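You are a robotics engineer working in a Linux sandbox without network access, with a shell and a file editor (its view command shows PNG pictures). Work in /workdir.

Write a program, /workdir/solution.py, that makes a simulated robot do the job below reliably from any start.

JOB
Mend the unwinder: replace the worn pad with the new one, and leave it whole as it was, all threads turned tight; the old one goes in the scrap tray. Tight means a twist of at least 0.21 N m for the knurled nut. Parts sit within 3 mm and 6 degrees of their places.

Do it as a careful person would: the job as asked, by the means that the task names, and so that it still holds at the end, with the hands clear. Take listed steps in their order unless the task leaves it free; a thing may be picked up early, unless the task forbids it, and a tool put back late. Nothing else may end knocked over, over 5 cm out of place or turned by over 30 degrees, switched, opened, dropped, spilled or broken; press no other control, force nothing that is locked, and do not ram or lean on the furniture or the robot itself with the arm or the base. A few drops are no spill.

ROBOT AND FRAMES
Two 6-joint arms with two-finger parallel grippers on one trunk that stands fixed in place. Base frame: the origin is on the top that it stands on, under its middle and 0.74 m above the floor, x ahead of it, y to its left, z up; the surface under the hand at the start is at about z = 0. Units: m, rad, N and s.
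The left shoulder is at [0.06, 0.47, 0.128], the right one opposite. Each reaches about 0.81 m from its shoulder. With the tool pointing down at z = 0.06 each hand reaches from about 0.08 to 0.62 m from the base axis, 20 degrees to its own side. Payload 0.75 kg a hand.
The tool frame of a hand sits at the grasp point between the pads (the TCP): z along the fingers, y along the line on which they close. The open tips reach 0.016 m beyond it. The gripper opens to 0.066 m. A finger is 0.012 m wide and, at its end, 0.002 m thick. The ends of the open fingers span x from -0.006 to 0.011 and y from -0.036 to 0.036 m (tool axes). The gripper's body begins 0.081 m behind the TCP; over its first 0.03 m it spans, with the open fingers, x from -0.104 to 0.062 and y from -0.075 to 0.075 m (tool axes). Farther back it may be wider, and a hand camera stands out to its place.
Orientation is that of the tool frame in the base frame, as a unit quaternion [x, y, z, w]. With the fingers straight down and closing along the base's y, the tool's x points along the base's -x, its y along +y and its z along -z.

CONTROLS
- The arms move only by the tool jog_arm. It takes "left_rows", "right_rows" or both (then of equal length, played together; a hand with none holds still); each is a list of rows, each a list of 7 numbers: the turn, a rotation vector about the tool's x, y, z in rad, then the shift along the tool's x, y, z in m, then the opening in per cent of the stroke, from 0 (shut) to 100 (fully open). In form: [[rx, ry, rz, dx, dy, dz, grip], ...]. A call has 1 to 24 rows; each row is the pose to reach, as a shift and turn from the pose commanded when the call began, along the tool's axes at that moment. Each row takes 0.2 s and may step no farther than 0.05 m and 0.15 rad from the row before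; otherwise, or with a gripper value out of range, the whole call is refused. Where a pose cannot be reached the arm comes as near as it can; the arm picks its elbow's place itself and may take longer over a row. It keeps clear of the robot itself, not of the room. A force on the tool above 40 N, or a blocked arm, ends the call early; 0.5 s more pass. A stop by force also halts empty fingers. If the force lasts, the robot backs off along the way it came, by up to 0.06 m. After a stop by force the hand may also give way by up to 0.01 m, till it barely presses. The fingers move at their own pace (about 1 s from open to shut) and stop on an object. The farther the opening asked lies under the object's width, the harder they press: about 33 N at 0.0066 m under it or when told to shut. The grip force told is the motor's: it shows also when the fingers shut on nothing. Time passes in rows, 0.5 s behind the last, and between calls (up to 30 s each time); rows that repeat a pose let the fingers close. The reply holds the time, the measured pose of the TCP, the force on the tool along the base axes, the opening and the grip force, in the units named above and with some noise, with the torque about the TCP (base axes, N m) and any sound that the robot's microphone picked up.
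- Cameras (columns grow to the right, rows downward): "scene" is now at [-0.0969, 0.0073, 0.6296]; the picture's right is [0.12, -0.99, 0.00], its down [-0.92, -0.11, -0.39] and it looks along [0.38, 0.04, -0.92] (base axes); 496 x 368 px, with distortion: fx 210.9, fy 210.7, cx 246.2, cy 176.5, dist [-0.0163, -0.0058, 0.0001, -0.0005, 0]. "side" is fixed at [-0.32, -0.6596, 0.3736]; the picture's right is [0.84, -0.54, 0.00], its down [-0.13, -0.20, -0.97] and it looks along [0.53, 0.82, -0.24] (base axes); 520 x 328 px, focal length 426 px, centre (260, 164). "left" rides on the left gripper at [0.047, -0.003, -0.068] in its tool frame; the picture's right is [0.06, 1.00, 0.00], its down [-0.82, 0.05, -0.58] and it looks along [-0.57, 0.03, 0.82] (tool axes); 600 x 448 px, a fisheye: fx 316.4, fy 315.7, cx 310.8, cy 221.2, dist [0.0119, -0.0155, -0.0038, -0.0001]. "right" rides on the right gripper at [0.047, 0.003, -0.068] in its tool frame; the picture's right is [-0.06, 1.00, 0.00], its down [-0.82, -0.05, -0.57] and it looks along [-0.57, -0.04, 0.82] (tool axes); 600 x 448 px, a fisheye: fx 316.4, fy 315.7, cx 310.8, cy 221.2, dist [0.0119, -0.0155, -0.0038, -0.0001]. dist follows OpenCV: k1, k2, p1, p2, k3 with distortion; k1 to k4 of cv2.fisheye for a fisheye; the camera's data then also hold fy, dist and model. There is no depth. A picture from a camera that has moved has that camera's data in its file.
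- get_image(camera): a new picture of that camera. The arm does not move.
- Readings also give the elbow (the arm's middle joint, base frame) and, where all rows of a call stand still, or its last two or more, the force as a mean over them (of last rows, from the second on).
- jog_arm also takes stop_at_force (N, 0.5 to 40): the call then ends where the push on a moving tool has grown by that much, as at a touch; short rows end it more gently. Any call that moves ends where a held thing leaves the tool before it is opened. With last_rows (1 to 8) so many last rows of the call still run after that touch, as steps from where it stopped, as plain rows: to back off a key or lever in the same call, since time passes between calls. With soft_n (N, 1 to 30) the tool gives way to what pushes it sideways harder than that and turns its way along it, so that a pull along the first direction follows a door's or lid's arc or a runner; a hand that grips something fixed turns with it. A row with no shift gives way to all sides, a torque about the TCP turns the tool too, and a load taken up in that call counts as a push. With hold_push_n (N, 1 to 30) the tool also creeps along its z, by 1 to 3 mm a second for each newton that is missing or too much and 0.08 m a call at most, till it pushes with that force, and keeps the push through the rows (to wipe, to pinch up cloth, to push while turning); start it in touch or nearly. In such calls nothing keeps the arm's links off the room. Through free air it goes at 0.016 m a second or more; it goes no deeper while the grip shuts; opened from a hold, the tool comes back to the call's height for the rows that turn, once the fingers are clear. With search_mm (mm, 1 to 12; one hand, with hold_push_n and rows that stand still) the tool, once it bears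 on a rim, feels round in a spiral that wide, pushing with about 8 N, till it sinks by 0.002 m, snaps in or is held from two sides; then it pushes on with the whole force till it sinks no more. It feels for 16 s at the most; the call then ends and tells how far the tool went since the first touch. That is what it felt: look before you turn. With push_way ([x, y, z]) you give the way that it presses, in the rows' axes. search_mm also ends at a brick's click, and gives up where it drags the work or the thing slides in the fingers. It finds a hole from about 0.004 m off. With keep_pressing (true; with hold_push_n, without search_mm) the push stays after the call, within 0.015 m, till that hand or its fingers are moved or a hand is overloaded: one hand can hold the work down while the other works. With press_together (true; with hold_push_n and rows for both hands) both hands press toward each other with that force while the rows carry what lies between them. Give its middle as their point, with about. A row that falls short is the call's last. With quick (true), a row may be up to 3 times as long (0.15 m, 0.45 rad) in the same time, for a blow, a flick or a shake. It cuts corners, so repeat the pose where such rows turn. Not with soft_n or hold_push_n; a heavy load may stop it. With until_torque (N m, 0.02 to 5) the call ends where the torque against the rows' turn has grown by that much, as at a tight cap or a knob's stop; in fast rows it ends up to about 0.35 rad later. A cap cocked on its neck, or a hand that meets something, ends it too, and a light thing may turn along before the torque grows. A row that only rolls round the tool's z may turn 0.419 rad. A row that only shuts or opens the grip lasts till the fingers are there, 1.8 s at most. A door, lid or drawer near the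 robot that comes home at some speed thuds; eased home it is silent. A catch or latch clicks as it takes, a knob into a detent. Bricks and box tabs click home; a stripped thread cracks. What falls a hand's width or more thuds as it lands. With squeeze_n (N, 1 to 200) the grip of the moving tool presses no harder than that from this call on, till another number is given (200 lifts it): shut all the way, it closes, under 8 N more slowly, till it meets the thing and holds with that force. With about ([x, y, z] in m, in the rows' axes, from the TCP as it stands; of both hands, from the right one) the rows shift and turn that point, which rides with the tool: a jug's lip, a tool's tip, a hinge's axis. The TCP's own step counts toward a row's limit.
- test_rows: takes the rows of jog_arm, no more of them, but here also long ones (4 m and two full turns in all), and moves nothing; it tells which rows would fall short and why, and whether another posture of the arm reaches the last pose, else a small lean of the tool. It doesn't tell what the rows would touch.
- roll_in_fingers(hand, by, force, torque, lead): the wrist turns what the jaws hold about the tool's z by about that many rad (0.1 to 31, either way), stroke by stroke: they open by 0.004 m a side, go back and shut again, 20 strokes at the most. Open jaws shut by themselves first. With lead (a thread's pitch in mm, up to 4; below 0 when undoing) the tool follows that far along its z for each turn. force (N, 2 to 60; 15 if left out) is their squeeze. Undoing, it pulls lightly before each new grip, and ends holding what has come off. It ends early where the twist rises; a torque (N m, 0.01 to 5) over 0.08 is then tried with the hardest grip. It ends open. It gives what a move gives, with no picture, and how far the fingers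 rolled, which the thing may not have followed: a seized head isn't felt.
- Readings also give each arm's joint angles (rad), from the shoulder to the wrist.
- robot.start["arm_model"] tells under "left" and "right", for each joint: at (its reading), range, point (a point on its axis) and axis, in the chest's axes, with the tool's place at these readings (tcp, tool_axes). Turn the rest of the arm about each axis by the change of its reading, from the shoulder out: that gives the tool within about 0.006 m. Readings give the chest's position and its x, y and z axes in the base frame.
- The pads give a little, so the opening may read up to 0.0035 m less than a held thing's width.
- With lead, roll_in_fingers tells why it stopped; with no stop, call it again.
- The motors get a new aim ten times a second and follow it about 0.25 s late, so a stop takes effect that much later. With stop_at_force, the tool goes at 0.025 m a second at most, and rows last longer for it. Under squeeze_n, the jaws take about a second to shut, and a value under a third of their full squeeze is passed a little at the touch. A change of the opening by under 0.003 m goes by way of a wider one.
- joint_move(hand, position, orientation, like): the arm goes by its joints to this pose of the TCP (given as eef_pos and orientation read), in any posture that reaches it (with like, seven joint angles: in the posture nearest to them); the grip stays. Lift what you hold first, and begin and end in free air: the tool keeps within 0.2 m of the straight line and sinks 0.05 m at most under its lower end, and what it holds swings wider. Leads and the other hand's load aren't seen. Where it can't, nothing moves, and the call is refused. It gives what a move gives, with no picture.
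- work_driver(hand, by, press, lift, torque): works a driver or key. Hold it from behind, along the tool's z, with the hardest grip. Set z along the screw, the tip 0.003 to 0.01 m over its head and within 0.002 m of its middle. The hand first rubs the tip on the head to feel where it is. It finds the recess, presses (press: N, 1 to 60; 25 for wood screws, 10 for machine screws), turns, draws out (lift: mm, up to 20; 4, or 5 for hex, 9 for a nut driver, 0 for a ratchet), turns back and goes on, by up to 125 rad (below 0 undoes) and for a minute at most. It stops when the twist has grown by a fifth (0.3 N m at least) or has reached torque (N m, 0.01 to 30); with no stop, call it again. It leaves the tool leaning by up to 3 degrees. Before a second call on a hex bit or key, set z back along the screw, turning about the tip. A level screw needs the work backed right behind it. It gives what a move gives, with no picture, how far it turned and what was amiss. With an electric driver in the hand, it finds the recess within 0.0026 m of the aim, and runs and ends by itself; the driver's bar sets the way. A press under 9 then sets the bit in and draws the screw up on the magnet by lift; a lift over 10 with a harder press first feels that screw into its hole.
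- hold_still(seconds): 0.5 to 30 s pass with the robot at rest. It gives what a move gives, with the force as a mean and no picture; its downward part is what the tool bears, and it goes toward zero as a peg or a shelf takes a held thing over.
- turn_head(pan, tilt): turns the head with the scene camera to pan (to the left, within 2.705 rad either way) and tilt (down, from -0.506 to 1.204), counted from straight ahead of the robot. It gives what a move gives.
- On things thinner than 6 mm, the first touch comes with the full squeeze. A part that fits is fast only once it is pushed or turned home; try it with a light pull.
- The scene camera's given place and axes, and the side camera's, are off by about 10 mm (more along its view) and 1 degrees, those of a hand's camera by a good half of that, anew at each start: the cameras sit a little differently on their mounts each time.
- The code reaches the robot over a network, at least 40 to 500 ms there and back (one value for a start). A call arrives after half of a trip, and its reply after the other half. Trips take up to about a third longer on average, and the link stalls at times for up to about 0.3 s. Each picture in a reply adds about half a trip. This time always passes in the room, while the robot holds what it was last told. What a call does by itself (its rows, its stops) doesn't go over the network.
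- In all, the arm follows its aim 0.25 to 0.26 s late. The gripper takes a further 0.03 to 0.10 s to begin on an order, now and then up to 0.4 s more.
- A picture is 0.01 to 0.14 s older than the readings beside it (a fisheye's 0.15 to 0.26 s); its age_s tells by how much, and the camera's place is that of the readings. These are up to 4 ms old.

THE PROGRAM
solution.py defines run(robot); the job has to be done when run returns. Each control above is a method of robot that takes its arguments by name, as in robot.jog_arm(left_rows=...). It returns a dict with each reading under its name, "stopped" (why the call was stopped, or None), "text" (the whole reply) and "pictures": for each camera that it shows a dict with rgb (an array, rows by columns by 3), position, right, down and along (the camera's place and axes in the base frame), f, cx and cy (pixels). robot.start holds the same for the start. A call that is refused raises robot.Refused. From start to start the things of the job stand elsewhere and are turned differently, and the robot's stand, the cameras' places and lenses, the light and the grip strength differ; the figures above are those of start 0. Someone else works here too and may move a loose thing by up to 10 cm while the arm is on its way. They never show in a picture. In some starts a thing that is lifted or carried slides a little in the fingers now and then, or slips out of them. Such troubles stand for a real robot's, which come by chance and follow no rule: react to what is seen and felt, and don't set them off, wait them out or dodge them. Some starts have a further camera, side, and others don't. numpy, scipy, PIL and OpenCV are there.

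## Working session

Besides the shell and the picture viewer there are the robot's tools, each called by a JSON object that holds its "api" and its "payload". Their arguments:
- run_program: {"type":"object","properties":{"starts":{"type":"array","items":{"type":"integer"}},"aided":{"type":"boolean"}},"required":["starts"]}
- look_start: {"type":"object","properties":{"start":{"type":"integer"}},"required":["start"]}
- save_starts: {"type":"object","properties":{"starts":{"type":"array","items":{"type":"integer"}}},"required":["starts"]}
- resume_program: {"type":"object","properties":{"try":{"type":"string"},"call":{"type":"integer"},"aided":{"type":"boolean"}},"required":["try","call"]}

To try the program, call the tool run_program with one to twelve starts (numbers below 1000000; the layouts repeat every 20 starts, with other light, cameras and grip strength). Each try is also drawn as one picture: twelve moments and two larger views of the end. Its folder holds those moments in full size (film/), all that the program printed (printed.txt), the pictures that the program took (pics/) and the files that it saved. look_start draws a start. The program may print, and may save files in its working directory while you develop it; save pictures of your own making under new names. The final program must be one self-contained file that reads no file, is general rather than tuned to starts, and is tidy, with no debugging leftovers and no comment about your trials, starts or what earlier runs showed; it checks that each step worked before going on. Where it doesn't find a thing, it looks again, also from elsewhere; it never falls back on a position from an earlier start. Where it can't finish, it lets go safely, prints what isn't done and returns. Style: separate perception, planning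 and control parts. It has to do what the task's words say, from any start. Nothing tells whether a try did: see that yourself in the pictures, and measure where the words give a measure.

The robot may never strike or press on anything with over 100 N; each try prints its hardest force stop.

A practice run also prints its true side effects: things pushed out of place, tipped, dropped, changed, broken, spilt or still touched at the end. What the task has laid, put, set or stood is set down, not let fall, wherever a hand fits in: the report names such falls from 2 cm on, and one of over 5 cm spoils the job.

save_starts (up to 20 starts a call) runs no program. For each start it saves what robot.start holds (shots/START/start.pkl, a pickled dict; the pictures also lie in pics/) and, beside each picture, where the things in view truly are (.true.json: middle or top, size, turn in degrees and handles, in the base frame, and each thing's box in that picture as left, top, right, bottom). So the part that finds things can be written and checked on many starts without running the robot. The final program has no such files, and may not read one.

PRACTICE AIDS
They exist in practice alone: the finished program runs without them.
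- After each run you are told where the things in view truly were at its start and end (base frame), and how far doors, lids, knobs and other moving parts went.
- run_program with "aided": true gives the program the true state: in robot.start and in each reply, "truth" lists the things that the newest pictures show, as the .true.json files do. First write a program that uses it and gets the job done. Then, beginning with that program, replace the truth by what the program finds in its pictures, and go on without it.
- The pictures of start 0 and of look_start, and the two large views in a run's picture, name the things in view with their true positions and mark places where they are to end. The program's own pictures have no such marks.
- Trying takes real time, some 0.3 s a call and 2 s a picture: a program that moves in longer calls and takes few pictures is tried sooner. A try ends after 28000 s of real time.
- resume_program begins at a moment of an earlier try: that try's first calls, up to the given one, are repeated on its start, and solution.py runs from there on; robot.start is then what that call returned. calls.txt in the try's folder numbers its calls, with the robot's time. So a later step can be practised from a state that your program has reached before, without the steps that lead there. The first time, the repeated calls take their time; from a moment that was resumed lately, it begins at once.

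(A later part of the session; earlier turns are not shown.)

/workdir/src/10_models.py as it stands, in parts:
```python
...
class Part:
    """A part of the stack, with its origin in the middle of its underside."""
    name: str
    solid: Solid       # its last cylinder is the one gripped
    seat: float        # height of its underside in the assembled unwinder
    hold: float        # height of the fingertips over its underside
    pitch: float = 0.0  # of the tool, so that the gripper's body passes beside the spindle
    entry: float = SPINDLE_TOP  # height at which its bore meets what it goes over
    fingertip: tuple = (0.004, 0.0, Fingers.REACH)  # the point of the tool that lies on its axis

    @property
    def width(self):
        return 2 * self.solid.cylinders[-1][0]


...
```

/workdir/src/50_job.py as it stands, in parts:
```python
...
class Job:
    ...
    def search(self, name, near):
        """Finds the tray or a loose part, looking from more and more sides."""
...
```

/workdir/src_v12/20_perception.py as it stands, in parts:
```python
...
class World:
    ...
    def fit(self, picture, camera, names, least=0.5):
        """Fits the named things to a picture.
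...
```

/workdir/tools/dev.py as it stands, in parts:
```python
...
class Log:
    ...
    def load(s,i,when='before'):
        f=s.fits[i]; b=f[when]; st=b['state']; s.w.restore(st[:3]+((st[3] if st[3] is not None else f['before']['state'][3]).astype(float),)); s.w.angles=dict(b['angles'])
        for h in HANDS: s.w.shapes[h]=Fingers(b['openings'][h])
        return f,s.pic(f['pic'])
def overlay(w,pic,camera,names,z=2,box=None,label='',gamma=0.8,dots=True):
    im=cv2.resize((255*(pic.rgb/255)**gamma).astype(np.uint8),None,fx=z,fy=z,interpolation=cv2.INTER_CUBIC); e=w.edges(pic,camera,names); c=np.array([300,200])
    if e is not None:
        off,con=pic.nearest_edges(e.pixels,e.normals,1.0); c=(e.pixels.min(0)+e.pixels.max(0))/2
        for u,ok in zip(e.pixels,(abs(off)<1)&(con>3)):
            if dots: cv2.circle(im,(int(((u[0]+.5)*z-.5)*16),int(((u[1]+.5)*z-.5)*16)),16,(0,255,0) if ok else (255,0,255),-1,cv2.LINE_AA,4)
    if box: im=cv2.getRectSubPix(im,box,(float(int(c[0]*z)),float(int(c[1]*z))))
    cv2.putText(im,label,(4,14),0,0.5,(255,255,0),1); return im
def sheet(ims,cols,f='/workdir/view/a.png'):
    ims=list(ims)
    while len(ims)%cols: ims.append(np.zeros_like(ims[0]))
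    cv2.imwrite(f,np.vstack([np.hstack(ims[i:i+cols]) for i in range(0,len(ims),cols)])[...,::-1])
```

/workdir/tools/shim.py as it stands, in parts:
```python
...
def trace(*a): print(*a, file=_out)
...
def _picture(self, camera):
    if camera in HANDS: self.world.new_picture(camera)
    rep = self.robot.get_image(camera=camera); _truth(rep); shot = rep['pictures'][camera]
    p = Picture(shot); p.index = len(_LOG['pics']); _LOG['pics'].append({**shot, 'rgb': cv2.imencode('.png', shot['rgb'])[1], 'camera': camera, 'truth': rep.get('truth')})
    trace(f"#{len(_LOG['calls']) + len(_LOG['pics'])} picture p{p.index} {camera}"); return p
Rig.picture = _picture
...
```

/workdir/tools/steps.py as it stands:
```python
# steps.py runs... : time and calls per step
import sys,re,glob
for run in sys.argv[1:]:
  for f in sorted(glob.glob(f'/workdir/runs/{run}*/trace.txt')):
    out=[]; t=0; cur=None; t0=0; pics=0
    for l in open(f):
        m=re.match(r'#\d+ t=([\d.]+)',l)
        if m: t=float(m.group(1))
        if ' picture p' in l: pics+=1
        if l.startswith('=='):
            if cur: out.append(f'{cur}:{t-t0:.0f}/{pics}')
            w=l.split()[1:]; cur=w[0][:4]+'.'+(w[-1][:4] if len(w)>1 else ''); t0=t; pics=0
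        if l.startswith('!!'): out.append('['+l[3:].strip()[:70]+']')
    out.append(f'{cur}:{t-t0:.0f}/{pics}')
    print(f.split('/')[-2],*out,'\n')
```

```bash
cd /workdir; python3 tools/steps.py 013 | cut -c1-1500
```

```text
013_start10 surv.:37/10 draw.unwi:15/3 unsc.left:97/8 park.nut:20/3 draw.unwi:19/5 park.slee:17/3 draw.unwi:22/5 park.flan:23/3 draw.unwi:25/5 park.roll:18/3 draw.unwi:23/5 park.plat:19/3 draw.tray:31/5 scra.pad:19/5 pick.unwi:22/4 star.pad:21/6 slid.pad:21/7 pick.unwi:26/4 star.plat:98/22 slid.plat:35/7 pick.unwi:24/4 star.roll:31/10 slid.roll:15/3 pick.unwi:20/4 star.flan:70/14 slid.flan:26/5 pick.unwi:26/4 star.slee:18/6 slid.slee:14/3 pick.unwi:21/4 star.nut:48/10 star.left:19/3 run_.left:110/7 tigh.left:39/2 

013_start11 surv.:42/10 draw.unwi:18/3 unsc.left:132/9 park.nut:19/3 draw.unwi:23/5 park.slee:20/3 draw.unwi:26/5 park.flan:23/3 draw.unwi:27/5 park.roll:23/3 draw.unwi:28/5 park.plat:21/3 draw.tray:32/5 scra.pad:25/5 pick.unwi:24/4 star.pad:34/6 slid.pad:22/7 pick.unwi:25/4 star.plat:80/22 slid.plat:28/7 pick.unwi:25/4 star.roll:31/10 slid.roll:15/3 [Mishap the flange has left the fingers] pick.unwi:24/3 reco.flan:5/0 sear.flan:3/1 [Mishap the left hand was stopped (stopped in row 7 (left hand): the he] pick.unwi:28/3 reco.flan:4/0 sear.flan:3/1 pick.unwi:22/4 star.flan:29/6 slid.flan:28/5 pick.unwi:23/4 star.slee:20/6 slid.slee:16/3 pick.unwi:25/4 star.nut:27/6 star.left:13/3 run_.left:122/7 tigh.left:45/2 

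013_start12 surv.:33/10 draw.unwi:16/3 unsc.left:110/9 park.nut:22/3 draw.unwi:16/5 park.slee:14/3 draw.unwi:24/5 park.flan:23/3 draw.unwi:23/5 park.roll:15/3 draw.unwi:22/5 park.plat:22/3 draw.tray:26/5 scra.pad:16/5 pick.unwi:22/4 star.pad:26/10 slid.pad:16/7 pick.unwi:24/4 star.plat:32/6 slid.plat:30/7 pick.unwi:18/4 star.roll:16/6 slid.roll:9/3 pick.unwi:18/4 star.flan:56/10 slid.flan:26/5 pick.unwi:19/4 star.slee:17/6 [Mishap the sleeve cannot be lowered all the way] slid.slee:5/2 reco.slee:2/2 star.slee:8/6 slid.slee:10/3 pick.unwi:19/4 star.nut:29/6 star.left:18/3 run_.left:99/7 tigh.left:59/2 

013_start13 surv.:32/10 draw.unwi:13/3 unsc.left:104/9 park.nut:18/3 draw.unwi:16/5 park.slee:14/3 draw.unwi:18/5 park.flan:22/3 draw.unwi:19/5 park.roll:14/3 draw.unwi:23/5 park.plat:18/3 draw.tray:31/5 scra.pad:19/5 pick.unwi:18/4 star.pad:19/6 [Mishap the new pad sticks on the spindle] slid.pad:3/2 reco.pad:3/2 star.pad:18/6 slid.pad:16/7 pick.unwi:22/4 star.plat:23/6 slid.plat:30/7 pick.unwi:17/4 star.roll:16/6 slid.roll:9/3 pick.unwi:21/4 star.flan:42/10 slid.flan:24/5 pick.unwi:18/4 star.slee:16/6 slid.slee:11/3 pick.unwi:18/4 star.nut:19/6 star.left:12/3 run_.left:88/7 tigh.left:34/2 

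013_start16 surv.:31/10 draw.unwi:14/3 unsc.left:103/9 park.nut:14/3 draw.unwi:18/5 park.slee:11/3 draw.unwi:20/5 park.flan:16/3 draw.unwi:23/5 park.roll:12/3 draw.unwi:21/5 park.plat:15/3 draw.tray:28/5 scra.pad:18/5 pick.unwi:23/4 star.pad:20/6 [Mishap the new pad sticks on the spindle] slid.pad:2/2 reco.pad:3/2 star.pad:7/6 [Mishap the new pad sticks on the spindle] slid.pad:3/2 reco.pad:6/2 [Failure there is no free place for the new pad] park.pad:4/3 [Failure there is no free place for the new pad] park.pad:18/1 

013_start17 surv.:39/10 draw.unwi:14/3 unsc.left:124/9 park.nut:18/3 draw.unwi:22/5 park.slee:18/3 draw.unwi:26/5 park.flan:21/3 draw.unwi:23/5 park.roll:16/3 draw.unwi:28/5 park.plat:25/3 draw.tray:34/5 scra.pad:24/5 pick.unwi:31/4 star.pad:23/6 [Mishap the new pad sticks on the spindle] slid.pad:4/2 reco.pad:7/2 star.pad:20/6 slid.pad:23/7 pick.unwi:22/4 star.plat:26/6 slid.plat:29/7 pick.unwi:23/4 star.roll:40/10 slid.roll:15/3 pick.unwi:25/4 star.flan:51/10 slid.flan:28/5 pick.unwi:21/4 star.slee:40/10 slid.slee:12/3 pick.unwi:24/4 star.nut:15/6 star.left:12/3 run_.left:118/7 tigh.left:48/2 

013_start19 surv.:37/10 draw.unwi:16/3 unsc.left:99/8 park.nut:18/3 draw.unwi:24/5 park.slee:16/3 draw.unwi:22/5 park.flan:21/3 draw.unwi:23/5 park.roll:18/3 draw.unwi:25/5 park.plat:20/3 draw.tray:30/5 scra.pad:19/5 pick.unwi:26/4 star.pad:20/6 [Mishap the new pad sticks on the spindle] slid.pad:4/2 reco.pad:4/2 star.pad:13/6 slid.pad:22/7 pick.unwi:19/4 star.plat:92/22 slid.plat:28/7 [Mishap the roll is no longer under the hand] pick.unwi:9/2 reco.roll:2/0 sear.roll:3/1 pick.unwi:18/4 star.roll:18/6 slid.roll:11/3 pick.unwi:21/4 star.flan:26/6 slid.flan:26/5 pick.unwi:21/4 star.slee:16/6 slid.slee:14/3 pick.unwi:21/4 star.nut:28/6 star.left:16/3 run_.left:115/7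 [Mishap the left hand was stopped (stopped in row 6 (left hand): the fo] tigh.left:5/0 reco.nut:8/1 draw.unwi:18/3 unsc.left:123/9 star.nut:15/6 star.left:17/3 run_.left:111/7 [Mishap the left hand was stopped (stopped in row 5 (left hand): the fo] tigh.left:4/0 reco.nut:7/1 draw.unwi:16/3 unsc.left:122/9 star.nut:22/6 star.left:34/3 run_.left:102/7 tigh.left:49/2 

013_start20 surv.:33/10 draw.unwi:13/3 unsc.left:99/9 park.nut:16/3 draw.unwi:20/5 park.slee:15/3 draw.unwi:20/5 park.flan:20/3 draw.unwi:23/5 park.roll:13/3 draw.unwi:22/5 park.plat:15/3 [Mishap the right hand was stopped (stopped in row 13 (right hand): the] draw.tray:22/3 reco.pad:5/1 draw.tray:24/5 scra.pad:23/5 pick.unwi:21/4 star.pad:17/6 slid.pad:15/7 pick.unwi:19/4 [Mishap the left hand was stopped (stopped in row 8 (left hand): the he] star.plat:3/0 reco.plat:2/0 sear.plat:2/1 pick.unwi:24/4 star.plat:26/6 slid.plat:27/7 pick.unwi:16/4 star.roll:25/10 slid.roll:9/3 pick.unwi:19/4 star.flan:32/6 slid.flan:21/5 [Mishap the sleeve is not seen in the fingers] pick.unwi:18/4 reco.slee:0/0 star.slee:16/6 slid.slee:8/3 pick.unwi:20/4 star.nut:25/10 star.left:10/3 run_.left:106/8 [Mishap the fingers did not close on the nut] tigh.left:16/0 reco.nut:10/1 draw.unwi:22/3 unsc.left:103/9 star.nut:28/10 star.left:14/3 run_.left:97/7 [Mishap the left hand was stopped (stopped in row 7 (left hand): the fo] tigh.left:4/0 reco.nut:7/1 draw.unwi:17/3 unsc.left:98/9 star.nut:15/6 star.left:13/3 run_.left:95/7 [Mishap the left hand was stopped (stopped in row 6 (left hand): the fo] tigh.left:4/0 reco.nut:7/1 draw.unwi:16/3 unsc.left:103/9 star.nut:15/6 star.left:14/3 run_.left:118/8 tigh.left:42/2 

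013_start35 surv.:32/10 draw.unwi:18/3 unsc.left:109/9 park.nut:14/3 draw.unwi:18/5 park.slee:17/3 draw.unwi:19/5 park.flan:16/3 draw.unwi:21/5 park.roll:14/3 draw.unwi:24/5 park.plat:12/3 draw.tray:24/5 scra.pad:15/5 pick.unwi:16/4 star.pad:19/6 slid.pad:16/7 pick.unwi:17/4 star.plat:19/6 slid.plat:28/7 pick.unwi:18/4 star.roll:47/18 slid.roll:12/3 pick.unwi:19/4 star.flan:32/6 slid.flan:24/5 pick.unwi:18/4 star.slee:18/6 slid.slee:8/3 pick.unwi:16/4 star.nut:21/10 star.left:11/3 run_.left:101/7 tigh.left:77/2 

013_start5 surv.:32/10 draw.unwi:14/3 unsc.left:104/9 park.nut:18/3 draw.unwi:17/5 park.slee:16/3 draw.unwi:17/5 park.flan:22/3 draw.unwi:22/5 park.roll:15/3 draw.unwi:32/5 park.plat:16/3 draw.tray:27/5 scra.pad:17/5 pick.unwi:20/4 star.pad:26/6 slid.pad:18/7 pick.unwi:19/4 star.plat:20/6 slid.plat:32/7 pick.unwi:21/4 star.roll:34/14 slid.roll:12/3 pick.unwi:18/4 star.flan:31/6 slid.flan:23/5 pick.unwi:16/4 star.slee:21/10 [Mishap the sleeve does not sit in its place] slid.slee:12/3 reco.slee:5/1 pick.unwi:16/4 star.nut:20/6 star.left:16/3 run_.left:90/7 [Mishap the left hand was stopped (stopped in row 6 (left hand): the fo] tigh.left:4/0 reco.nut:7/1 draw.unwi:13/3 unsc.left:105/9 star.nut:20/6 star.left:16/3 run_.left:95/7 [Mishap the left hand was stopped (stopped in row 6 (left hand): the fo] tigh.left:4/0 reco.nut:7/1 draw.unwi:13/3 unsc.left:104/9 star.nut:20/6 star.left:13/3 run_.left:91/7 tigh.left:40/2 

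013_start7 surv.:37/10 draw.unwi:20/3 unsc.left:122/9 park.nut:17/3 draw.unwi:19/5 park.slee:17/3 draw.unwi:21/5 park.flan:22/3 draw.unwi:26/5 park.roll:17/3 draw.unwi:27/5 park.plat:19/3 draw.tray:30/5 scra.pad:22/5 pick.unwi:22/4 star.pad:22/6 slid.pad:19/7 pick.unwi:22/4 star.plat:65/14 slid.plat:34/7 pick.unwi:25/4 star.roll:17/6 slid.roll:11/3 pick.unwi:22/4 star.flan:23/6 slid.flan:24/5 pick.unwi:20/4 star.slee:22/6 slid.slee:10/3 pick.unwi:19/4 star.nut:23/10 star.left:17/3 run_.left:117/7 [Mishap the left hand was stopped (stopped in row 7 (left hand): the fo] tigh.left:5/0 reco.nut:7/1 draw.unwi:16/3 unsc.left:115/9 star.nut:21/6 star.left:18/3 run_.left:107/7 tigh.left:43/2 

013_start8 surv.:37/10 draw.unwi:21/3 unsc.righ:102/8 park.nut:17/3 draw.unwi:22/5 park.slee:17/3 draw.unwi:26/5 park.flan:22/3 draw.unwi:28/5 park.roll:16/3 draw.unwi:27/5 park.plat:22/3 draw.tray:26/5 scra.pad:21/5 pick.unwi:26/4 star.pad:25/6 [Mishap the new pad sticks on the spindle] slid.pad:7/2 reco.pad:7/2 [Failure the robot refused jog_arm: row 1 steps farther than a row can;] star.pad:7/2 [Failure there is no free place for the new pad] [Failure the robot refused jog_arm: row 1 steps farther than a row can;] park.pad:19/1 
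```

```bash
cd /workdir && cat > tools/ctx.py <<'E'
# ctx.py run pattern before after : compact trace round each match (only accepted/last fit of a picture shown)
import sys,re
run,pat,b,a=sys.argv[1],sys.argv[2],int(sys.argv[3]),int(sys.argv[4]); only=int(sys.argv[5]) if len(sys.argv)>5 else None
L=[]; best={}
for l in open(f'/workdir/runs/{run}/trace.txt'):
    l=l.rstrip()
    if ' picture p' in l: continue
    m=re.match(r'\s+f\d+ (p\d+) (\w+) (.*?) share ([\d.]+)',l)
    if m:
        key=(m.group(1),m.group(3)); sh=float(m.group(4))
        if 'unwinder' in m.group(3) and sh>0.7: continue
        if key in best:
            i,s,n=best[key]; 
            if sh>s: L[i]=l+f' (of {n+1})'; best[key]=(i,sh,n+1)
            else: best[key]=(i,s,n+1)
            continue
        best[key]=(len(L),sh,1)
    L.append(l)
k=0
for i,l in enumerate(L):
    if re.search(pat,l):
        k+=1
        if only and k!=only: continue
        print('-----',run); print('\n'.join(re.sub(r'STOPPED.*?: ','STOP ',x).replace(', ',',')[:165] for x in L[max(0,i-b):i+a+1]))
E
python3 tools/ctx.py 013_start20 '^!!.*(right hand was)' 8 6; python3 tools/ctx.py 013_start5 '^!!' 9 3
```

```text
----- 013_start20
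#192 t=321.1  right 11 at [140.5,43.9,66.0] yaw 81.0 lean 31.8 open 66.0 F [-1.5,1.4,-0.6] Mz -0.04
    f127 p58 right unwinder+ share 0.59 moved 0.0 0.0
#194 t=322.8  right 4 at [142.9,39.9,60.8] yaw 80.8 lean 31.6 open 66.0 F [-0.6,-3.4,-1.9] Mz 0.02
#195 t=324.6  right 6 at [142.6,41.7,49.0] yaw 80.9 lean 31.8 open 66.0 F [-0.2,-0.8,-0.8] Mz 0.04
    f128 p59 right unwinder+ share 0.63 moved 4.0 0.1
#197 t=326.5  right 4 at [142.7,41.6,46.0] yaw 80.6 lean 31.2 open 66.0 F [-0.6,-1.4,-1.8] Mz -0.01
#198 t=327.9  right 3 squeeze_n=200 at [143.0,40.9,45.6] yaw 80.7 lean 31.0 open 51.9 F [-0.1,-2.1,0.0] Mz 0.06
#199 t=331.0  right 24 at [142.2,40.0,83.1] yaw 81.0 lean 28.8 open 7.9 F [-0.9,-0.9,4.3] Mz -0.1 STOP the force on the tool passed its limit at 59 N (the readings a
!! Mishap the right hand was stopped (stopped in row 13 (right hand): the force on the tool passed its limit at 59 N (the readings are from after the stop); the comm
== recover worn pad
#200 t=332.8  right 3 at [142.8,40.9,83.3] yaw 81.0 lean 29.2 open 65.9 F [0.8,5.6,1.1] Mz -0.03
#201 t=335.8  right 11 at [143.3,40.0,166.6] yaw 80.8 lean 29.4 open 65.9 F [0.4,-1.6,-1.5] Mz -0.05
    f130 p60 left worn pad share 0.80 moved 0.7 0.2 mid [143.1,45.9,30.4] tilt [0.1,-0.1] true ([140.0,51.0,31.0],0)
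== draw_off worn pad tray
#203 t=337.2  right 3 at [141.9,39.5,166.2] yaw 81.0 lean 29.2 open 65.9 F [-1.5,-2.8,-1.2] Mz -0.05
----- 013_start5
== slide_home sleeve
#436 t=678.9  left 7 at [242.0,44.1,130.2] yaw -66.8 lean 1.3 open 19.5 F [-3.8,6.2,-3.0] Mz 0.03
    f502 p151 left sleeve share 0.84 moved 1.9 4.3 mid [240.7,46.9,113.1] tilt [2.5,-6.6] true ([240.0,51.0,115.0],2) (of 3)
    f516 p152 right sleeve share 0.54 moved 0.1 0.1 mid [240.3,48.0,115.1] tilt [0.0,0.2] true ([240.0,51.0,116.0],2)
#439 t=683.1  left 6 at [242.7,43.1,123.4] yaw -66.9 lean 1.3 open 19.5 F [1.8,-4.1,0.8] Mz 0.04
#440 t=684.7  left 4 at [242.3,43.1,121.9] yaw -66.8 lean 1.4 open 19.5 F [-0.5,-1.7,2.8] Mz 0.04
#441 t=686.0  left 3 at [242.5,42.5,121.9] yaw -66.8 lean 1.3 open 32.5 F [-0.3,-0.1,0.8] Mz 0.06
#442 t=688.1  left 7 at [243.2,42.7,168.1] yaw -66.6 lean 1.3 open 32.5 F [-0.9,2.7,-1.7] Mz 0.01
    f519 p153 right sleeve share 0.58 moved 0.0 0.0 mid [240.5,47.7,112.0] tilt [0.0,0.0] true ([240.0,50.0,108.0],0) (of 2)
!! Mishap the sleeve does not sit in its place
== recover sleeve
#444 t=690.0  left 3 at [243.6,42.0,168.7] yaw -66.6 lean 1.1 open 65.6 F [2.1,-3.7,0.3] Mz -0.01
#445 t=693.2  left 13 at [179.2,190.9,159.0] yaw -66.9 lean 43.4 open 65.6 F [1.4,-3.8,-2.2] Mz -0.02
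----- 013_start5
    f626 p173 right nut share 0.63 moved 0.0 0.0 mid [240.4,47.8,126.5] tilt [0.0,-0.0] true ([240.0,50.0,126.0],0,-139.0)
#515 t=828.0  left 15 at [239.8,48.5,138.6] yaw 89.5 lean 0.5 open 41.8 F [0.0,2.1,-1.0] Mz -0.09
#516 t=830.2  left 3 squeeze_n=8 at [239.2,47.7,139.2] yaw 89.5 lean 0.6 open 29.9 F [-3.1,3.7,-0.4] Mz 0.04
#517 t=834.3  left 15 until_torque=0.12 at [251.1,43.7,139.4] yaw 156.9 lean 2.9 open 24.3 F [1.3,-3.2,0.2] Mz -0.13 STOP the torque grew by the amount asked; the co
#518 t=835.7  left 3 at [250.9,44.3,139.4] yaw 157.2 lean 2.7 open 42.2 F [0.2,-0.1,0.5] Mz -0.07
    f628 p174 right nut share 0.72 moved 0.0 0.0 mid [240.5,47.8,125.3] tilt [0.0,0.0] true ([240.0,50.0,125.0],0,-17.0)
== tighten left
#520 t=838.4  left 14 at [257.5,77.1,140.3] yaw -74.4 lean 3.6 open 46.1 F [-1.5,4.3,0.5] Mz 0.07 STOP the force on the tool passed its limit at 61 N (the readings a
#521 t=840.1  left 8 at [256.2,75.8,138.2] yaw -73.9 lean 3.8 open 42.8 F [-2.3,4.1,-1.3] Mz 0.0 STOP the force on the tool passed its limit at 40 N (the readings ar
!! Mishap the left hand was stopped (stopped in row 6 (left hand): the force on the tool passed its limit at 40 N (the readings are from after the stop); the command
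== recover nut
#522 t=841.9  left 6 at [257.0,73.8,167.2] yaw -73.9 lean 3.6 open 42.8 F [1.3,-3.8,-0.5] Mz 0.02
#523 t=843.5  left 3 at [256.9,74.0,167.2] yaw -73.9 lean 3.7 open 65.6 F [1.6,-4.1,-0.1] Mz 0.02
----- 013_start5
#647 t=1084.0  left 15 at [240.2,49.8,139.4] yaw 89.2 lean 0.1 open 42.5 F [-1.6,5.4,-3.1] Mz -0.12
#648 t=1085.3  left 4 at [240.6,49.0,136.7] yaw 89.4 lean 0.5 open 42.5 F [1.2,-0.6,-0.9] Mz -0.1
#649 t=1087.3  left 3 squeeze_n=8 at [239.7,49.0,136.7] yaw 89.5 lean 0.4 open 30.4 F [0.1,-0.3,1.0] Mz -0.15
#650 t=1093.6  left 15 until_torque=0.12 at [253.8,46.9,137.6] yaw 170.7 lean 2.5 open 25.0 F [1.1,-4.4,0.3] Mz -0.07 STOP the torque grew by the amount asked; the c
#651 t=1095.2  left 3 at [254.0,46.5,137.6] yaw 171.1 lean 2.6 open 42.2 F [1.5,-5.3,1.9] Mz 0.02
    f753 p203 right nut share 0.64 moved 0.0 0.0 mid [240.4,47.8,125.3] tilt [0.0,0.0] true ([240.0,50.0,125.0],0,112.0)
== tighten left
#653 t=1097.3  left 13 at [255.6,77.7,137.8] yaw -69.2 lean 3.7 open 43.2 F [-1.9,3.1,-0.6] Mz 0.04 STOP the force on the tool passed its limit at 62 N (the readings
#654 t=1098.9  left 8 at [254.3,76.5,137.3] yaw -70.2 lean 4.5 open 42.8 F [-1.1,2.1,-0.9] Mz 0.01 STOP the force on the tool passed its limit at 40 N (the readings 
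!! Mishap the left hand was stopped (stopped in row 6 (left hand): the force on the tool passed its limit at 40 N (the readings are from after the stop); the command
== recover nut
#655 t=1100.7  left 6 at [253.9,76.5,166.5] yaw -70.3 lean 4.4 open 42.8 F [-1.2,2.3,-1.7] Mz 0.04
#656 t=1102.1  left 3 at [254.0,76.3,166.8] yaw -70.3 lean 4.4 open 65.7 F [-1.3,3.2,-2.4] Mz 0.02
```

```bash
cd /workdir && python3 tools/ctx.py 013_start16 '^!!.*sticks' 11 0; python3 tools/ctx.py 013_start8 '^!!.*sticks' 9 16;  python3 tools/ctx.py 013_start13 '^!!.*sticks' 9 0; python3 tools/ctx.py 013_start17 '^!!.*sticks' 8 0;  python3 tools/ctx.py 013_start19 '^!!.*sticks' 8 0
```

```text
----- 013_start16
#241 t=383.8  left 4 at [345.2,48.6,155.3] yaw -55.7 lean 32.4 open 52.5 F [-2.6,3.1,-1.6] Mz -0.08
    f175 p73 left new pad share 0.80 moved 0.1 0.2 mid [347.5,45.0,139.6] tilt [-0.1,-0.3] true ([339.0,50.0,139.0],0)
    f177 p74 right new pad share 0.56 moved 0.1 0.0 mid [347.4,45.0,139.6] tilt [-0.1,-0.4] true ([339.0,50.0,139.0],0)
#244 t=385.5  left 4 at [345.5,48.1,156.0] yaw -55.5 lean 32.6 open 52.5 F [-2.1,1.7,-1.0] Mz -0.08
#245 t=387.5  left 7 at [345.1,48.2,141.5] yaw -55.7 lean 32.5 open 52.6 F [1.1,0.6,-1.0] Mz -0.01
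    f179 p75 left new pad share 0.85 moved 0.1 0.2 mid [347.2,45.4,124.4] tilt [0.4,-0.3] true ([339.0,50.0,124.0],0)
    f181 p76 right new pad share 0.72 moved 0.0 0.0 mid [347.2,45.3,124.4] tilt [0.4,-0.3] true ([339.0,50.0,124.0],0)
== slide_home new pad
#248 t=390.0  left 8 at [346.4,47.5,134.1] yaw -55.5 lean 34.8 open 52.2 F [-13.3,18.3,17.8] Mz -0.03
    f184 p77 left new pad share 0.90 moved 2.3 4.1 mid [348.5,44.0,118.9] tilt [1.5,-1.5] true ([340.0,49.0,118.0],2) (of 2)
    f186 p78 right new pad share 0.73 moved 0.2 0.0 mid [348.5,43.9,118.8] tilt [1.5,-1.5] true ([340.0,49.0,118.0],2)
!! Mishap the new pad sticks on the spindle
----- 013_start16
#257 t=396.9  left 5 at [347.0,48.4,158.5] yaw -55.9 lean 36.9 open 52.2 F [0.2,0.6,-0.8] Mz -0.02
#258 t=398.2  left 4 at [345.9,49.6,154.0] yaw -55.7 lean 36.9 open 52.2 F [-0.1,1.0,-1.2] Mz -0.07
    f196 p83 left new pad share 0.85 moved 0.1 0.0 mid [347.8,46.1,139.2] tilt [0.2,-0.0] true ([340.0,51.0,139.0],0)
    f198 p84 right new pad share 0.59 moved 0.2 0.1 mid [347.9,45.9,139.3] tilt [0.2,-0.1] true ([340.0,51.0,139.0],0)
#261 t=400.3  left 6 at [344.7,47.7,143.0] yaw -56.3 lean 37.1 open 52.2 F [1.5,-1.3,0.0] Mz -0.04
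    f200 p85 left new pad share 0.81 moved 0.1 0.4 mid [347.2,44.8,127.4] tilt [-0.5,-0.3] true ([340.0,50.0,127.0],1)
    f202 p86 right new pad share 0.67 moved 0.3 0.1 mid [347.4,44.6,127.3] tilt [-0.5,-0.3] true ([340.0,50.0,127.0],1)
== slide_home new pad
#264 t=403.0  left 9 at [346.0,47.3,133.2] yaw -55.6 lean 38.9 open 52.3 F [-13.2,17.3,17.0] Mz 0.04
    f205 p87 left new pad share 0.83 moved 1.8 3.6 mid [348.5,44.1,118.9] tilt [1.2,-1.0] true ([340.0,49.0,118.0],1) (of 2)
    f220 p88 right new pad share 0.74 moved 0.1 0.0 mid [348.5,44.0,118.8] tilt [1.1,-1.1] true ([341.0,49.0,118.0],1)
!! Mishap the new pad sticks on the spindle
----- 013_start8
#237 t=454.0  left 6 at [140.6,-47.5,145.6] yaw -81.2 lean 31.8 open 51.5 F [-1.6,5.8,-3.4] Mz -0.04
    f178 p74 left new pad share 0.76 moved 0.0 0.1 mid [140.8,-51.9,129.1] tilt [0.1,0.0] true ([140.0,-49.0,129.0],0)
    f193 p75 right unwinder share 0.00 moved 0.0 0.0
    f194 p75 right new pad share 0.00 moved 0.0 0.0 mid [140.8,-51.9,129.1] tilt [0.1,0.0] true ([140.0,-50.0,129.0],0)
== slide_home new pad
#240 t=461.3  left 9 at [140.4,-48.9,134.9] yaw -81.1 lean 33.5 open 51.2 F [-2.0,11.7,18.0] Mz 0.01
    f197 p76 left new pad share 0.77 moved 1.2 1.4 mid [140.7,-54.0,119.2] tilt [-0.1,0.4] true ([140.0,-51.0,119.0],1) (of 2)
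    f211 p77 right unwinder share 0.00 moved 0.0 0.0
    f212 p77 right new pad share 0.00 moved 0.0 0.0 mid [140.7,-54.1,119.1] tilt [-0.2,0.6] true ([140.0,-51.0,119.0],1)
!! Mishap the new pad sticks on the spindle
== recover new pad
#243 t=468.2  left 9 at [140.0,-47.9,167.5] yaw -81.0 lean 33.1 open 51.2 F [0.0,0.7,-1.6] Mz 0.02
    f222 p78 left new pad share 0.72 moved 6.6 0.3 mid [141.2,-53.4,151.7] tilt [-0.1,0.1] true ([141.0,-50.0,152.0],0) (of 9)
    f229 p79 right unwinder share 0.00 moved 0.0 0.0
    f230 p79 right new pad share 0.00 moved 0.0 0.0 mid [141.3,-52.9,152.0] tilt [0.1,-0.0] true ([141.0,-50.0,152.0],0)
== start_on_spindle new pad
!! Failure the robot refused jog_arm: row 1 steps farther than a row can; nothing moved
#246 t=475.1  left 4 at [141.1,-48.4,168.5] yaw -80.7 lean 33.3 open 51.2 F [-0.9,4.1,-1.6] Mz 0.06
    f232 p80 left new pad share 0.73 moved 0.1 0.1 mid [141.2,-53.4,152.8] tilt [0.1,0.0] true ([141.0,-50.0,152.0],0)
    f247 p81 right unwinder share 0.00 moved 0.0 0.0
    f248 p81 right new pad share 0.00 moved 0.0 0.0 mid [141.2,-53.4,152.8] tilt [0.1,0.0] true ([141.0,-51.0,153.0],0)
== park new pad
!! Failure there is no free place for the new pad
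#250 t=484.2  left 3 at [139.9,-48.8,169.0] yaw -80.9 lean 33.3 open 66.2 F [-0.6,4.4,-1.4] Mz 0.07
#251 t=486.1  left 5 at [141.0,-51.3,183.6] yaw -81.0 lean 33.7 open 66.2 F [1.3,-6.0,1.4] Mz -0.01
#252 t=491.2  left 21 at [219.2,473.3,316.6] yaw 0.3 lean 1.8 open 66.2 F [-3.1,0.0,-6.0] Mz 0.07
----- 013_start13
#237 t=395.6  left 4 at [228.5,49.9,153.0] yaw -67.6 lean 31.9 open 51.0 F [-0.6,0.6,-1.6] Mz -0.05
#238 t=397.0  left 4 at [229.6,49.4,153.6] yaw -67.5 lean 32.2 open 51.0 F [0.5,-0.3,0.0] Mz -0.05
#239 t=398.8  left 6 at [229.0,48.8,142.8] yaw -68.1 lean 31.5 open 51.0 F [-1.9,3.7,-3.6] Mz -0.04
    f179 p75 left new pad share 0.89 moved 0.0 0.0 mid [231.2,44.2,127.2] tilt [0.2,-0.2] true ([240.0,50.0,127.0],0)
    f181 p76 right new pad share 0.76 moved 0.3 0.1 mid [231.1,44.4,127.3] tilt [0.3,-0.1] true ([240.0,50.0,127.0],0)
== slide_home new pad
#242 t=401.8  left 9 at [230.8,48.3,133.3] yaw -68.0 lean 33.4 open 51.1 F [-10.2,22.8,22.8] Mz 0.0
    f183 p77 left new pad share 0.87 moved 0.1 1.3 mid [232.1,42.9,118.8] tilt [-0.1,0.5] true ([241.0,49.0,119.0],1)
    f185 p78 right new pad share 0.88 moved 0.3 0.1 mid [232.0,43.1,118.9] tilt [-0.1,0.5] true ([240.0,49.0,119.0],1)
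!! Mishap the new pad sticks on the spindle
----- 013_start17
#242 t=483.9  left 4 at [138.1,55.9,152.9] yaw -79.2 lean 31.8 open 52.8 F [-1.3,2.0,-2.1] Mz -0.04
#243 t=486.2  left 6 at [138.7,55.6,143.8] yaw -78.8 lean 31.5 open 52.8 F [1.0,1.9,-3.2] Mz -0.03
    f197 p75 left new pad share 0.86 moved 0.1 0.1 mid [140.1,51.0,129.7] tilt [0.2,0.2] true ([141.0,50.0,128.0],0)
    f199 p76 right new pad share 0.51 moved 0.9 0.1 mid [140.1,50.7,129.0] tilt [0.1,0.3] true ([141.0,50.0,128.0],0)
== slide_home new pad
#246 t=490.2  left 9 at [138.9,54.6,132.7] yaw -79.1 lean 33.5 open 52.8 F [-4.2,23.3,17.4] Mz 0.0
    f202 p77 left new pad share 0.87 moved 2.4 3.7 mid [139.5,49.4,119.1] tilt [0.5,-1.5] true ([140.0,49.0,118.0],1) (of 2)
    f217 p78 right new pad share 0.31 moved 0.0 0.0 mid [139.5,48.5,118.3] tilt [0.1,-0.3] true ([140.0,50.0,104.0],3)
!! Mishap the new pad sticks on the spindle
----- 013_start19
#233 t=431.7  left 4 at [186.2,6.4,153.1] yaw -75.1 lean 32.6 open 52.3 F [-1.6,3.0,-3.3] Mz 0.01
#234 t=433.7  left 6 at [187.5,5.4,142.6] yaw -74.6 lean 32.3 open 52.3 F [0.6,-2.1,-0.3] Mz -0.04
    f135 p74 left new pad share 0.91 moved 0.0 0.0 mid [188.6,1.2,127.5] tilt [-0.1,-0.1] true ([191.0,0.0,127.0],1)
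    f137 p75 right new pad share 0.67 moved 0.2 0.1 mid [188.6,1.3,127.5] tilt [-0.1,-0.0] true ([191.0,0.0,127.0],1)
== slide_home new pad
#237 t=437.4  left 9 at [186.9,4.4,134.8] yaw -74.5 lean 34.2 open 52.1 F [-4.4,17.6,21.0] Mz 0.03
    f139 p76 left new pad share 0.79 moved 0.3 2.8 mid [188.3,-0.7,118.3] tilt [0.0,-1.0] true ([190.0,-1.0,118.0],2)
    f141 p77 right new pad share 0.81 moved 0.6 0.1 mid [188.1,-0.3,118.6] tilt [0.1,-1.0] true ([190.0,-1.0,118.0],2)
!! Mishap the new pad sticks on the spindle
```

```bash
cd /workdir && python3 tools/ctx.py 013_start12 '^!!' 12 4; grep -n "STOPPED" runs/013_start12/trace.txt | cut -c1-260;  python3 tools/ctx.py 013_start20 '^!!.*(not seen|held thing)' 5 8; python3 tools/ctx.py 013_start11 '^!!' 4 4
```

```text
----- 013_start12
    f527 p144 right sleeve share 0.50 moved 0.1 0.0 mid [190.8,-2.8,144.8] tilt [-1.0,0.1] true ([191.0,0.0,145.0],1)
#421 t=705.1  left 4 at [190.1,-4.6,154.9] yaw -74.5 lean 1.0 open 20.1 F [-1.9,4.1,-3.4] Mz 0.1
#422 t=706.5  left 4 at [191.5,-6.5,158.1] yaw -74.8 lean 0.7 open 20.1 F [0.8,-8.3,0.4] Mz 0.0
#423 t=707.9  left 4 at [191.0,-5.2,158.1] yaw -74.7 lean 0.7 open 20.1 F [0.0,2.5,-2.3] Mz -0.03
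#424 t=709.9  left 6 at [193.1,-5.9,147.6] yaw -74.3 lean 0.2 open 20.1 F [1.9,-7.2,0.9] Mz -0.06
    f529 p145 left sleeve share 0.84 moved 0.0 0.1 mid [190.5,-1.6,133.0] tilt [0.1,0.2] true ([191.0,0.0,133.0],1)
    f531 p146 right sleeve share 0.84 moved 0.3 0.1 mid [190.6,-1.5,133.2] tilt [0.1,0.4] true ([191.0,0.0,133.0],1)
== slide_home sleeve
#427 t=712.5  left 7 at [190.8,-6.9,137.9] yaw -74.6 lean 0.3 open 20.1 F [-0.9,1.8,5.0] Mz 0.09
    f533 p147 left sleeve share 0.86 moved 0.1 0.2 mid [190.9,-3.4,122.2] tilt [-0.2,0.6] true ([190.0,-1.0,122.0],1)
    f535 p148 right sleeve share 0.84 moved 0.2 0.2 mid [190.9,-3.3,122.4] tilt [-0.3,0.8] true ([190.0,-1.0,122.0],1)
#430 t=715.1  left 7 at [191.7,-6.7,136.0] yaw -74.5 lean 0.7 open 20.1 F [-0.2,1.2,10.4] Mz -0.07
!! Mishap the sleeve cannot be lowered all the way
== recover sleeve
#431 t=717.6  left 9 at [192.0,-5.3,172.3] yaw -74.5 lean 0.6 open 20.1 F [-0.9,2.8,-0.9] Mz 0.0
    f537 p149 left sleeve share 0.82 moved 0.1 0.1 mid [190.8,-1.5,158.6] tilt [-0.1,0.1] true ([191.0,1.0,159.0],1)
    f539 p150 right sleeve share 0.60 moved 0.1 0.1 mid [190.8,-1.5,158.7] tilt [-0.1,0.2] true ([191.0,0.0,159.0],1)
1226:#527 t=900.5  left 15 until_torque=0.12 at [201.7, -6.0, 138.6] yaw 156.3 lean 3.0 open 25.6 F [2.2, -6.6, 1.5] Mz -0.14 STOPPED stopped in row 14 (left hand): the torque grew by the amount asked; the commanded pose is now the measured one
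1232:#530 t=904.5  left 14 at [205.8, 24.7, 139.5] yaw -78.6 lean 4.0 open 42.8 F [-2.8, 7.8, -1.6] Mz 0.13 STOPPED stopped in row 8 (left hand): the force on the tool passed its limit at 61 N (the readings are from after the stop); the commanded pose is now t
----- 013_start20
#284 t=454.2  left 3 squeeze_n=200 at [-60.0,170.1,41.1] yaw -111.7 lean 0.6 open 23.0 F [-1.7,-3.1,-0.3] Mz 0.02
#285 t=456.2  left 7 at [-60.4,168.5,67.7] yaw -111.7 lean 1.0 open 23.0 F [-1.6,-6.2,-1.2] Mz -0.01
    f205 p91 left platter share 0.79 moved 0.2 0.0 mid [-58.6,172.7,45.5] tilt [0.2,0.3] true ([-62.0,176.0,45.0],0)
== start_on_spindle platter
#287 t=458.9  left 18 at [-1.6,181.2,191.7] yaw -102.8 lean 0.9 open 0.0 F [2.3,6.4,-2.9] Mz -0.11 STOP the held thing left the tool; the commanded pose is now the m
!! Mishap the left hand was stopped (stopped in row 8 (left hand): the held thing left the tool; the commanded pose is now the measured one)
== recover platter
#288 t=460.7  left 3 at [-2.2,180.1,191.7] yaw -102.8 lean 0.9 open 41.9 F [0.5,4.5,-2.7] Mz 0.04
== search platter
#289 t=462.9  left 8 at [16.0,270.2,168.3] yaw -101.9 lean 5.8 open 41.9 F [-1.0,-1.5,-3.1] Mz 0.05
    f206 p92 left platter share 0.98 moved 7.8 0.4 mid [-60.4,176.0,19.0] tilt [0.0,0.0] true ([-66.0,179.0,19.0],0)
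== pick_up platter unwinder
#291 t=464.3  left 3 at [18.2,272.2,169.4] yaw -101.7 lean 6.0 open 41.9 F [-1.8,-1.6,-2.1] Mz 0.04
#292 t=466.9  left 10 at [-61.6,175.1,122.2] yaw -112.9 lean 0.3 open 41.9 F [0.7,1.4,-1.2] Mz -0.08
----- 013_start20
#424 t=674.5  left 4 at [49.2,172.8,24.0] yaw -91.9 lean 0.2 open 39.8 F [-0.4,2.2,-3.2] Mz 0.05
#425 t=675.9  left 4 at [49.8,171.3,24.0] yaw -91.8 lean 0.4 open 39.8 F [0.4,-1.4,-3.2] Mz 0.03
#426 t=677.5  left 3 squeeze_n=200 at [49.8,171.5,24.9] yaw -91.8 lean 0.2 open 19.7 F [0.0,4.0,-1.1] Mz -0.01
#427 t=679.5  left 7 at [49.9,170.3,52.4] yaw -91.8 lean 0.7 open 19.7 F [1.1,-3.0,1.0] Mz -0.01
    f481 p145 left sleeve share 0.49 moved 0.0 0.0 mid [49.9,173.9,36.5] tilt [-0.0,0.5] true ([48.0,178.0,36.0],1)
!! Mishap the sleeve is not seen in the fingers
== recover sleeve
== start_on_spindle sleeve
#429 t=685.2  left 13 at [145.6,43.6,172.9] yaw -78.5 lean 0.7 open 19.7 F [0.3,0.4,-1.7] Mz -0.01
    f497 p146 left sleeve share 0.87 moved 1.1 0.5 mid [144.0,46.4,156.9] tilt [-0.1,-0.2] true ([142.0,50.0,157.0],1)
    f499 p147 right sleeve share 0.35 moved 0.0 0.0 mid [144.0,46.4,156.9] tilt [-0.1,-0.2] true ([141.0,50.0,157.0],1)
#432 t=687.7  left 5 at [139.9,43.9,161.5] yaw -79.2 lean 0.9 open 19.7 F [-1.7,5.3,-3.1] Mz 0.1
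#433 t=689.1  left 4 at [141.9,41.9,161.5] yaw -79.1 lean 0.2 open 19.7 F [-0.7,-0.7,0.0] Mz 0.08
#434 t=690.5  left 4 at [142.4,41.9,159.4] yaw -79.0 lean 0.2 open 19.7 F [0.6,-6.1,1.4] Mz 0.09
----- 013_start11
#375 t=763.0  left 4 at [276.6,360.3,25.9] yaw -26.9 lean 0.4 open 47.0 F [0.8,-1.9,-3.2] Mz 0.05
#376 t=764.8  left 4 at [279.2,359.3,26.4] yaw -26.9 lean 1.1 open 47.0 F [-0.4,-2.5,-2.6] Mz 0.04
#377 t=766.6  left 3 squeeze_n=200 at [279.9,359.4,26.6] yaw -26.9 lean 1.3 open 28.7 F [3.8,-0.9,-0.5] Mz -0.07
#378 t=769.0  left 7 at [282.2,357.8,54.5] yaw -27.0 lean 2.0 open 0.0 F [0.2,-0.7,0.4] Mz 0.09
!! Mishap the flange has left the fingers
== recover flange
#379 t=771.5  left 3 at [282.0,359.0,54.5] yaw -26.8 lean 1.9 open 47.3 F [0.9,-1.5,-0.4] Mz 0.09
#380 t=773.7  left 6 at [281.8,359.1,86.7] yaw -26.8 lean 2.0 open 47.3 F [-3.2,0.5,1.0] Mz 0.01
== search flange
----- 013_start11
#394 t=798.0  left 4 at [279.1,357.4,27.4] yaw -27.1 lean 0.7 open 47.3 F [2.1,-1.5,-1.9] Mz 0.05
#395 t=799.8  left 4 at [277.3,358.3,26.3] yaw -27.1 lean 0.5 open 47.3 F [-2.1,2.0,-2.0] Mz 0.01
#396 t=801.8  left 3 squeeze_n=200 at [277.2,358.1,26.3] yaw -27.0 lean 0.4 open 27.5 F [0.7,-1.9,0.4] Mz 0.03
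#397 t=804.6  left 7 at [278.0,357.4,53.2] yaw -26.7 lean 1.0 open 0.0 F [-1.5,-0.1,-0.7] Mz 0.03 STOP the held thing left the tool; the commanded pose is now the me
!! Mishap the left hand was stopped (stopped in row 7 (left hand): the held thing left the tool; the commanded pose is now the measured one)
== recover flange
#398 t=806.7  left 3 at [278.3,356.7,53.2] yaw -26.8 lean 1.1 open 47.3 F [2.9,-0.8,-0.4] Mz -0.02
#399 t=808.9  left 6 at [280.3,356.6,86.8] yaw -26.7 lean 1.4 open 47.3 F [-0.2,-0.1,0.7] Mz 0.01
== search flange
```

```bash
cd /workdir && grep -n -E "^#.* right [0-9]|^==" runs/013_start8/trace.txt | tail -22 | cut -c1-330; grep -c "out of reach" runs/013*/trace.txt; grep -h -o -E "(out of reach|fell short|Sound|sound|heard|thud|click|crack)[^;]{0,90}" runs/013*/trace.txt | sed 's/[0-9]\+/N/g' | sort | uniq -c
```

```text
330:#190 t=370.6  right 5 at [138.8, -58.1, 49.2] yaw 79.1 lean 31.5 open 66.0 F [-1.1, 1.2, -1.4] Mz -0.05
333:#192 t=372.8  right 4 at [142.2, -56.1, 47.5] yaw 78.6 lean 31.8 open 66.0 F [2.3, 3.0, -0.6] Mz 0.05
334:#193 t=374.5  right 4 at [139.8, -57.7, 46.2] yaw 79.2 lean 31.1 open 66.0 F [0.6, -1.7, -1.3] Mz 0.07
335:#194 t=376.2  right 3 squeeze_n=200 at [139.1, -57.6, 46.2] yaw 79.4 lean 31.1 open 51.5 F [-0.7, -1.0, 0.4] Mz -0.11
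336:#195 t=381.9  right 24 at [139.1, -59.5, 166.0] yaw 79.3 lean 31.2 open 51.4 F [-0.1, -1.7, -0.5] Mz 0.04
343:== scrap worn pad
346:#199 t=388.9  right 21 at [150.0, -314.0, 132.3] yaw -11.2 lean 31.1 open 51.4 F [-1.0, 1.3, -3.3] Mz 0.04
349:#201 t=392.0  right 7 at [183.2, -319.3, 70.6] yaw -11.6 lean 31.1 open 51.4 F [2.2, 2.2, -2.7] Mz 0.16
354:#204 t=395.6  right 7 at [185.2, -319.1, 35.6] yaw -11.6 lean 31.2 open 51.4 F [0.6, 1.3, -0.7] Mz -0.04
355:#205 t=396.9  right 7 at [185.3, -318.9, 32.2] yaw -11.8 lean 31.5 open 51.4 F [1.7, -0.9, 4.8] Mz -0.02 right hand out of reach, approached as far as the arm can: row 2 (row 2: the arm would meet the robot's body; short by 0.004 m and 0.0 rad)
356:#206 t=398.4  right 6 at [184.4, -323.6, 30.8] yaw -11.7 lean 31.5 open 51.4 F [-2.2, 2.7, 0.9] Mz -0.08 right hand out of reach, approached as far as the arm can: row 3 (row 3: the arm would meet the robot's body; short by 0.005 m and 0.0 rad)
357:#207 t=400.2  right 7 at [183.6, -328.6, 29.7] yaw -12.0 lean 31.6 open 51.4 F [-1.0, 0.5, 4.3] Mz 0.0 right hand out of reach, approached as far as the arm can: row 4 (row 4: the arm would meet the robot's body; short by 0.003 m and 0.0 rad)
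358:#208 t=401.9  right 3 at [184.1, -329.5, 29.6] yaw -12.5 lean 31.8 open 65.4 F [-0.2, -0.9, 2.2] Mz 0.06
359:#209 t=403.0  right 7 at [184.3, -331.2, 31.2] yaw -12.8 lean 32.0 open 65.4 F [0.9, 3.1, -3.9] Mz 0.05 right hand out of reach, approached as far as the arm can: row 1 (row 1: the arm would meet the robot's body; short by 0.023 m and 0.017 rad)
362:== pick_up new pad unwinder
383:== start_on_spindle new pad
384:#227 t=431.1  right 24 at [185.4, -333.6, 31.4] yaw -12.6 lean 32.6 open 65.4 F [-0.1, 1.1, -2.8] Mz 0.01 right hand out of reach, approached as far as the arm can: row 1 (row 1: the arm would meet the robot's body; short by 0.018 m and 0.07 rad)
451:== slide_home new pad
474:== recover new pad
496:== start_on_spindle new pad
519:== park new pad
526:#254 t=494.4  right 3 at [185.2, -333.4, 31.9] yaw -12.6 lean 32.5 open 65.4 F [0.0, -0.1, -0.4] Mz -0.04
runs/013_start10/trace.txt:0
runs/013_start11/trace.txt:0
runs/013_start12/trace.txt:0
runs/013_start13/trace.txt:0
runs/013_start16/trace.txt:0
runs/013_start17/trace.txt:0
runs/013_start19/trace.txt:0
runs/013_start20/trace.txt:0
runs/013_start35/trace.txt:0
runs/013_start5/trace.txt:0
runs/013_start7/trace.txt:0
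runs/013_start8/trace.txt:5
      5 out of reach, approached as far as the arm can: row N (row N: the arm would meet the robot's body
```

```bash
cd /workdir && python3 - <<'E'
import sys; sys.path.insert(0,'tools')
from dev import *
ims=[]
for run,fs in (('013_start20',(481,499,127)),('013_start5',(516,519,626)),('013_start17',(199,217)),('013_start16',(177,))):
    L=Log(run)
    for i in fs:
        f,pic=L.load(i,'before'); sh=L.w.fit(pic,f['camera'],f['names'],0.01)
        ims.append(overlay(L.w,pic,f['camera'],f['names'],3,(400,300),f"{run[4:]} f{i} {f['names'][-1]} {sh:.2f}"))
sheet(ims,3)
E
```

```text
(no output)
```

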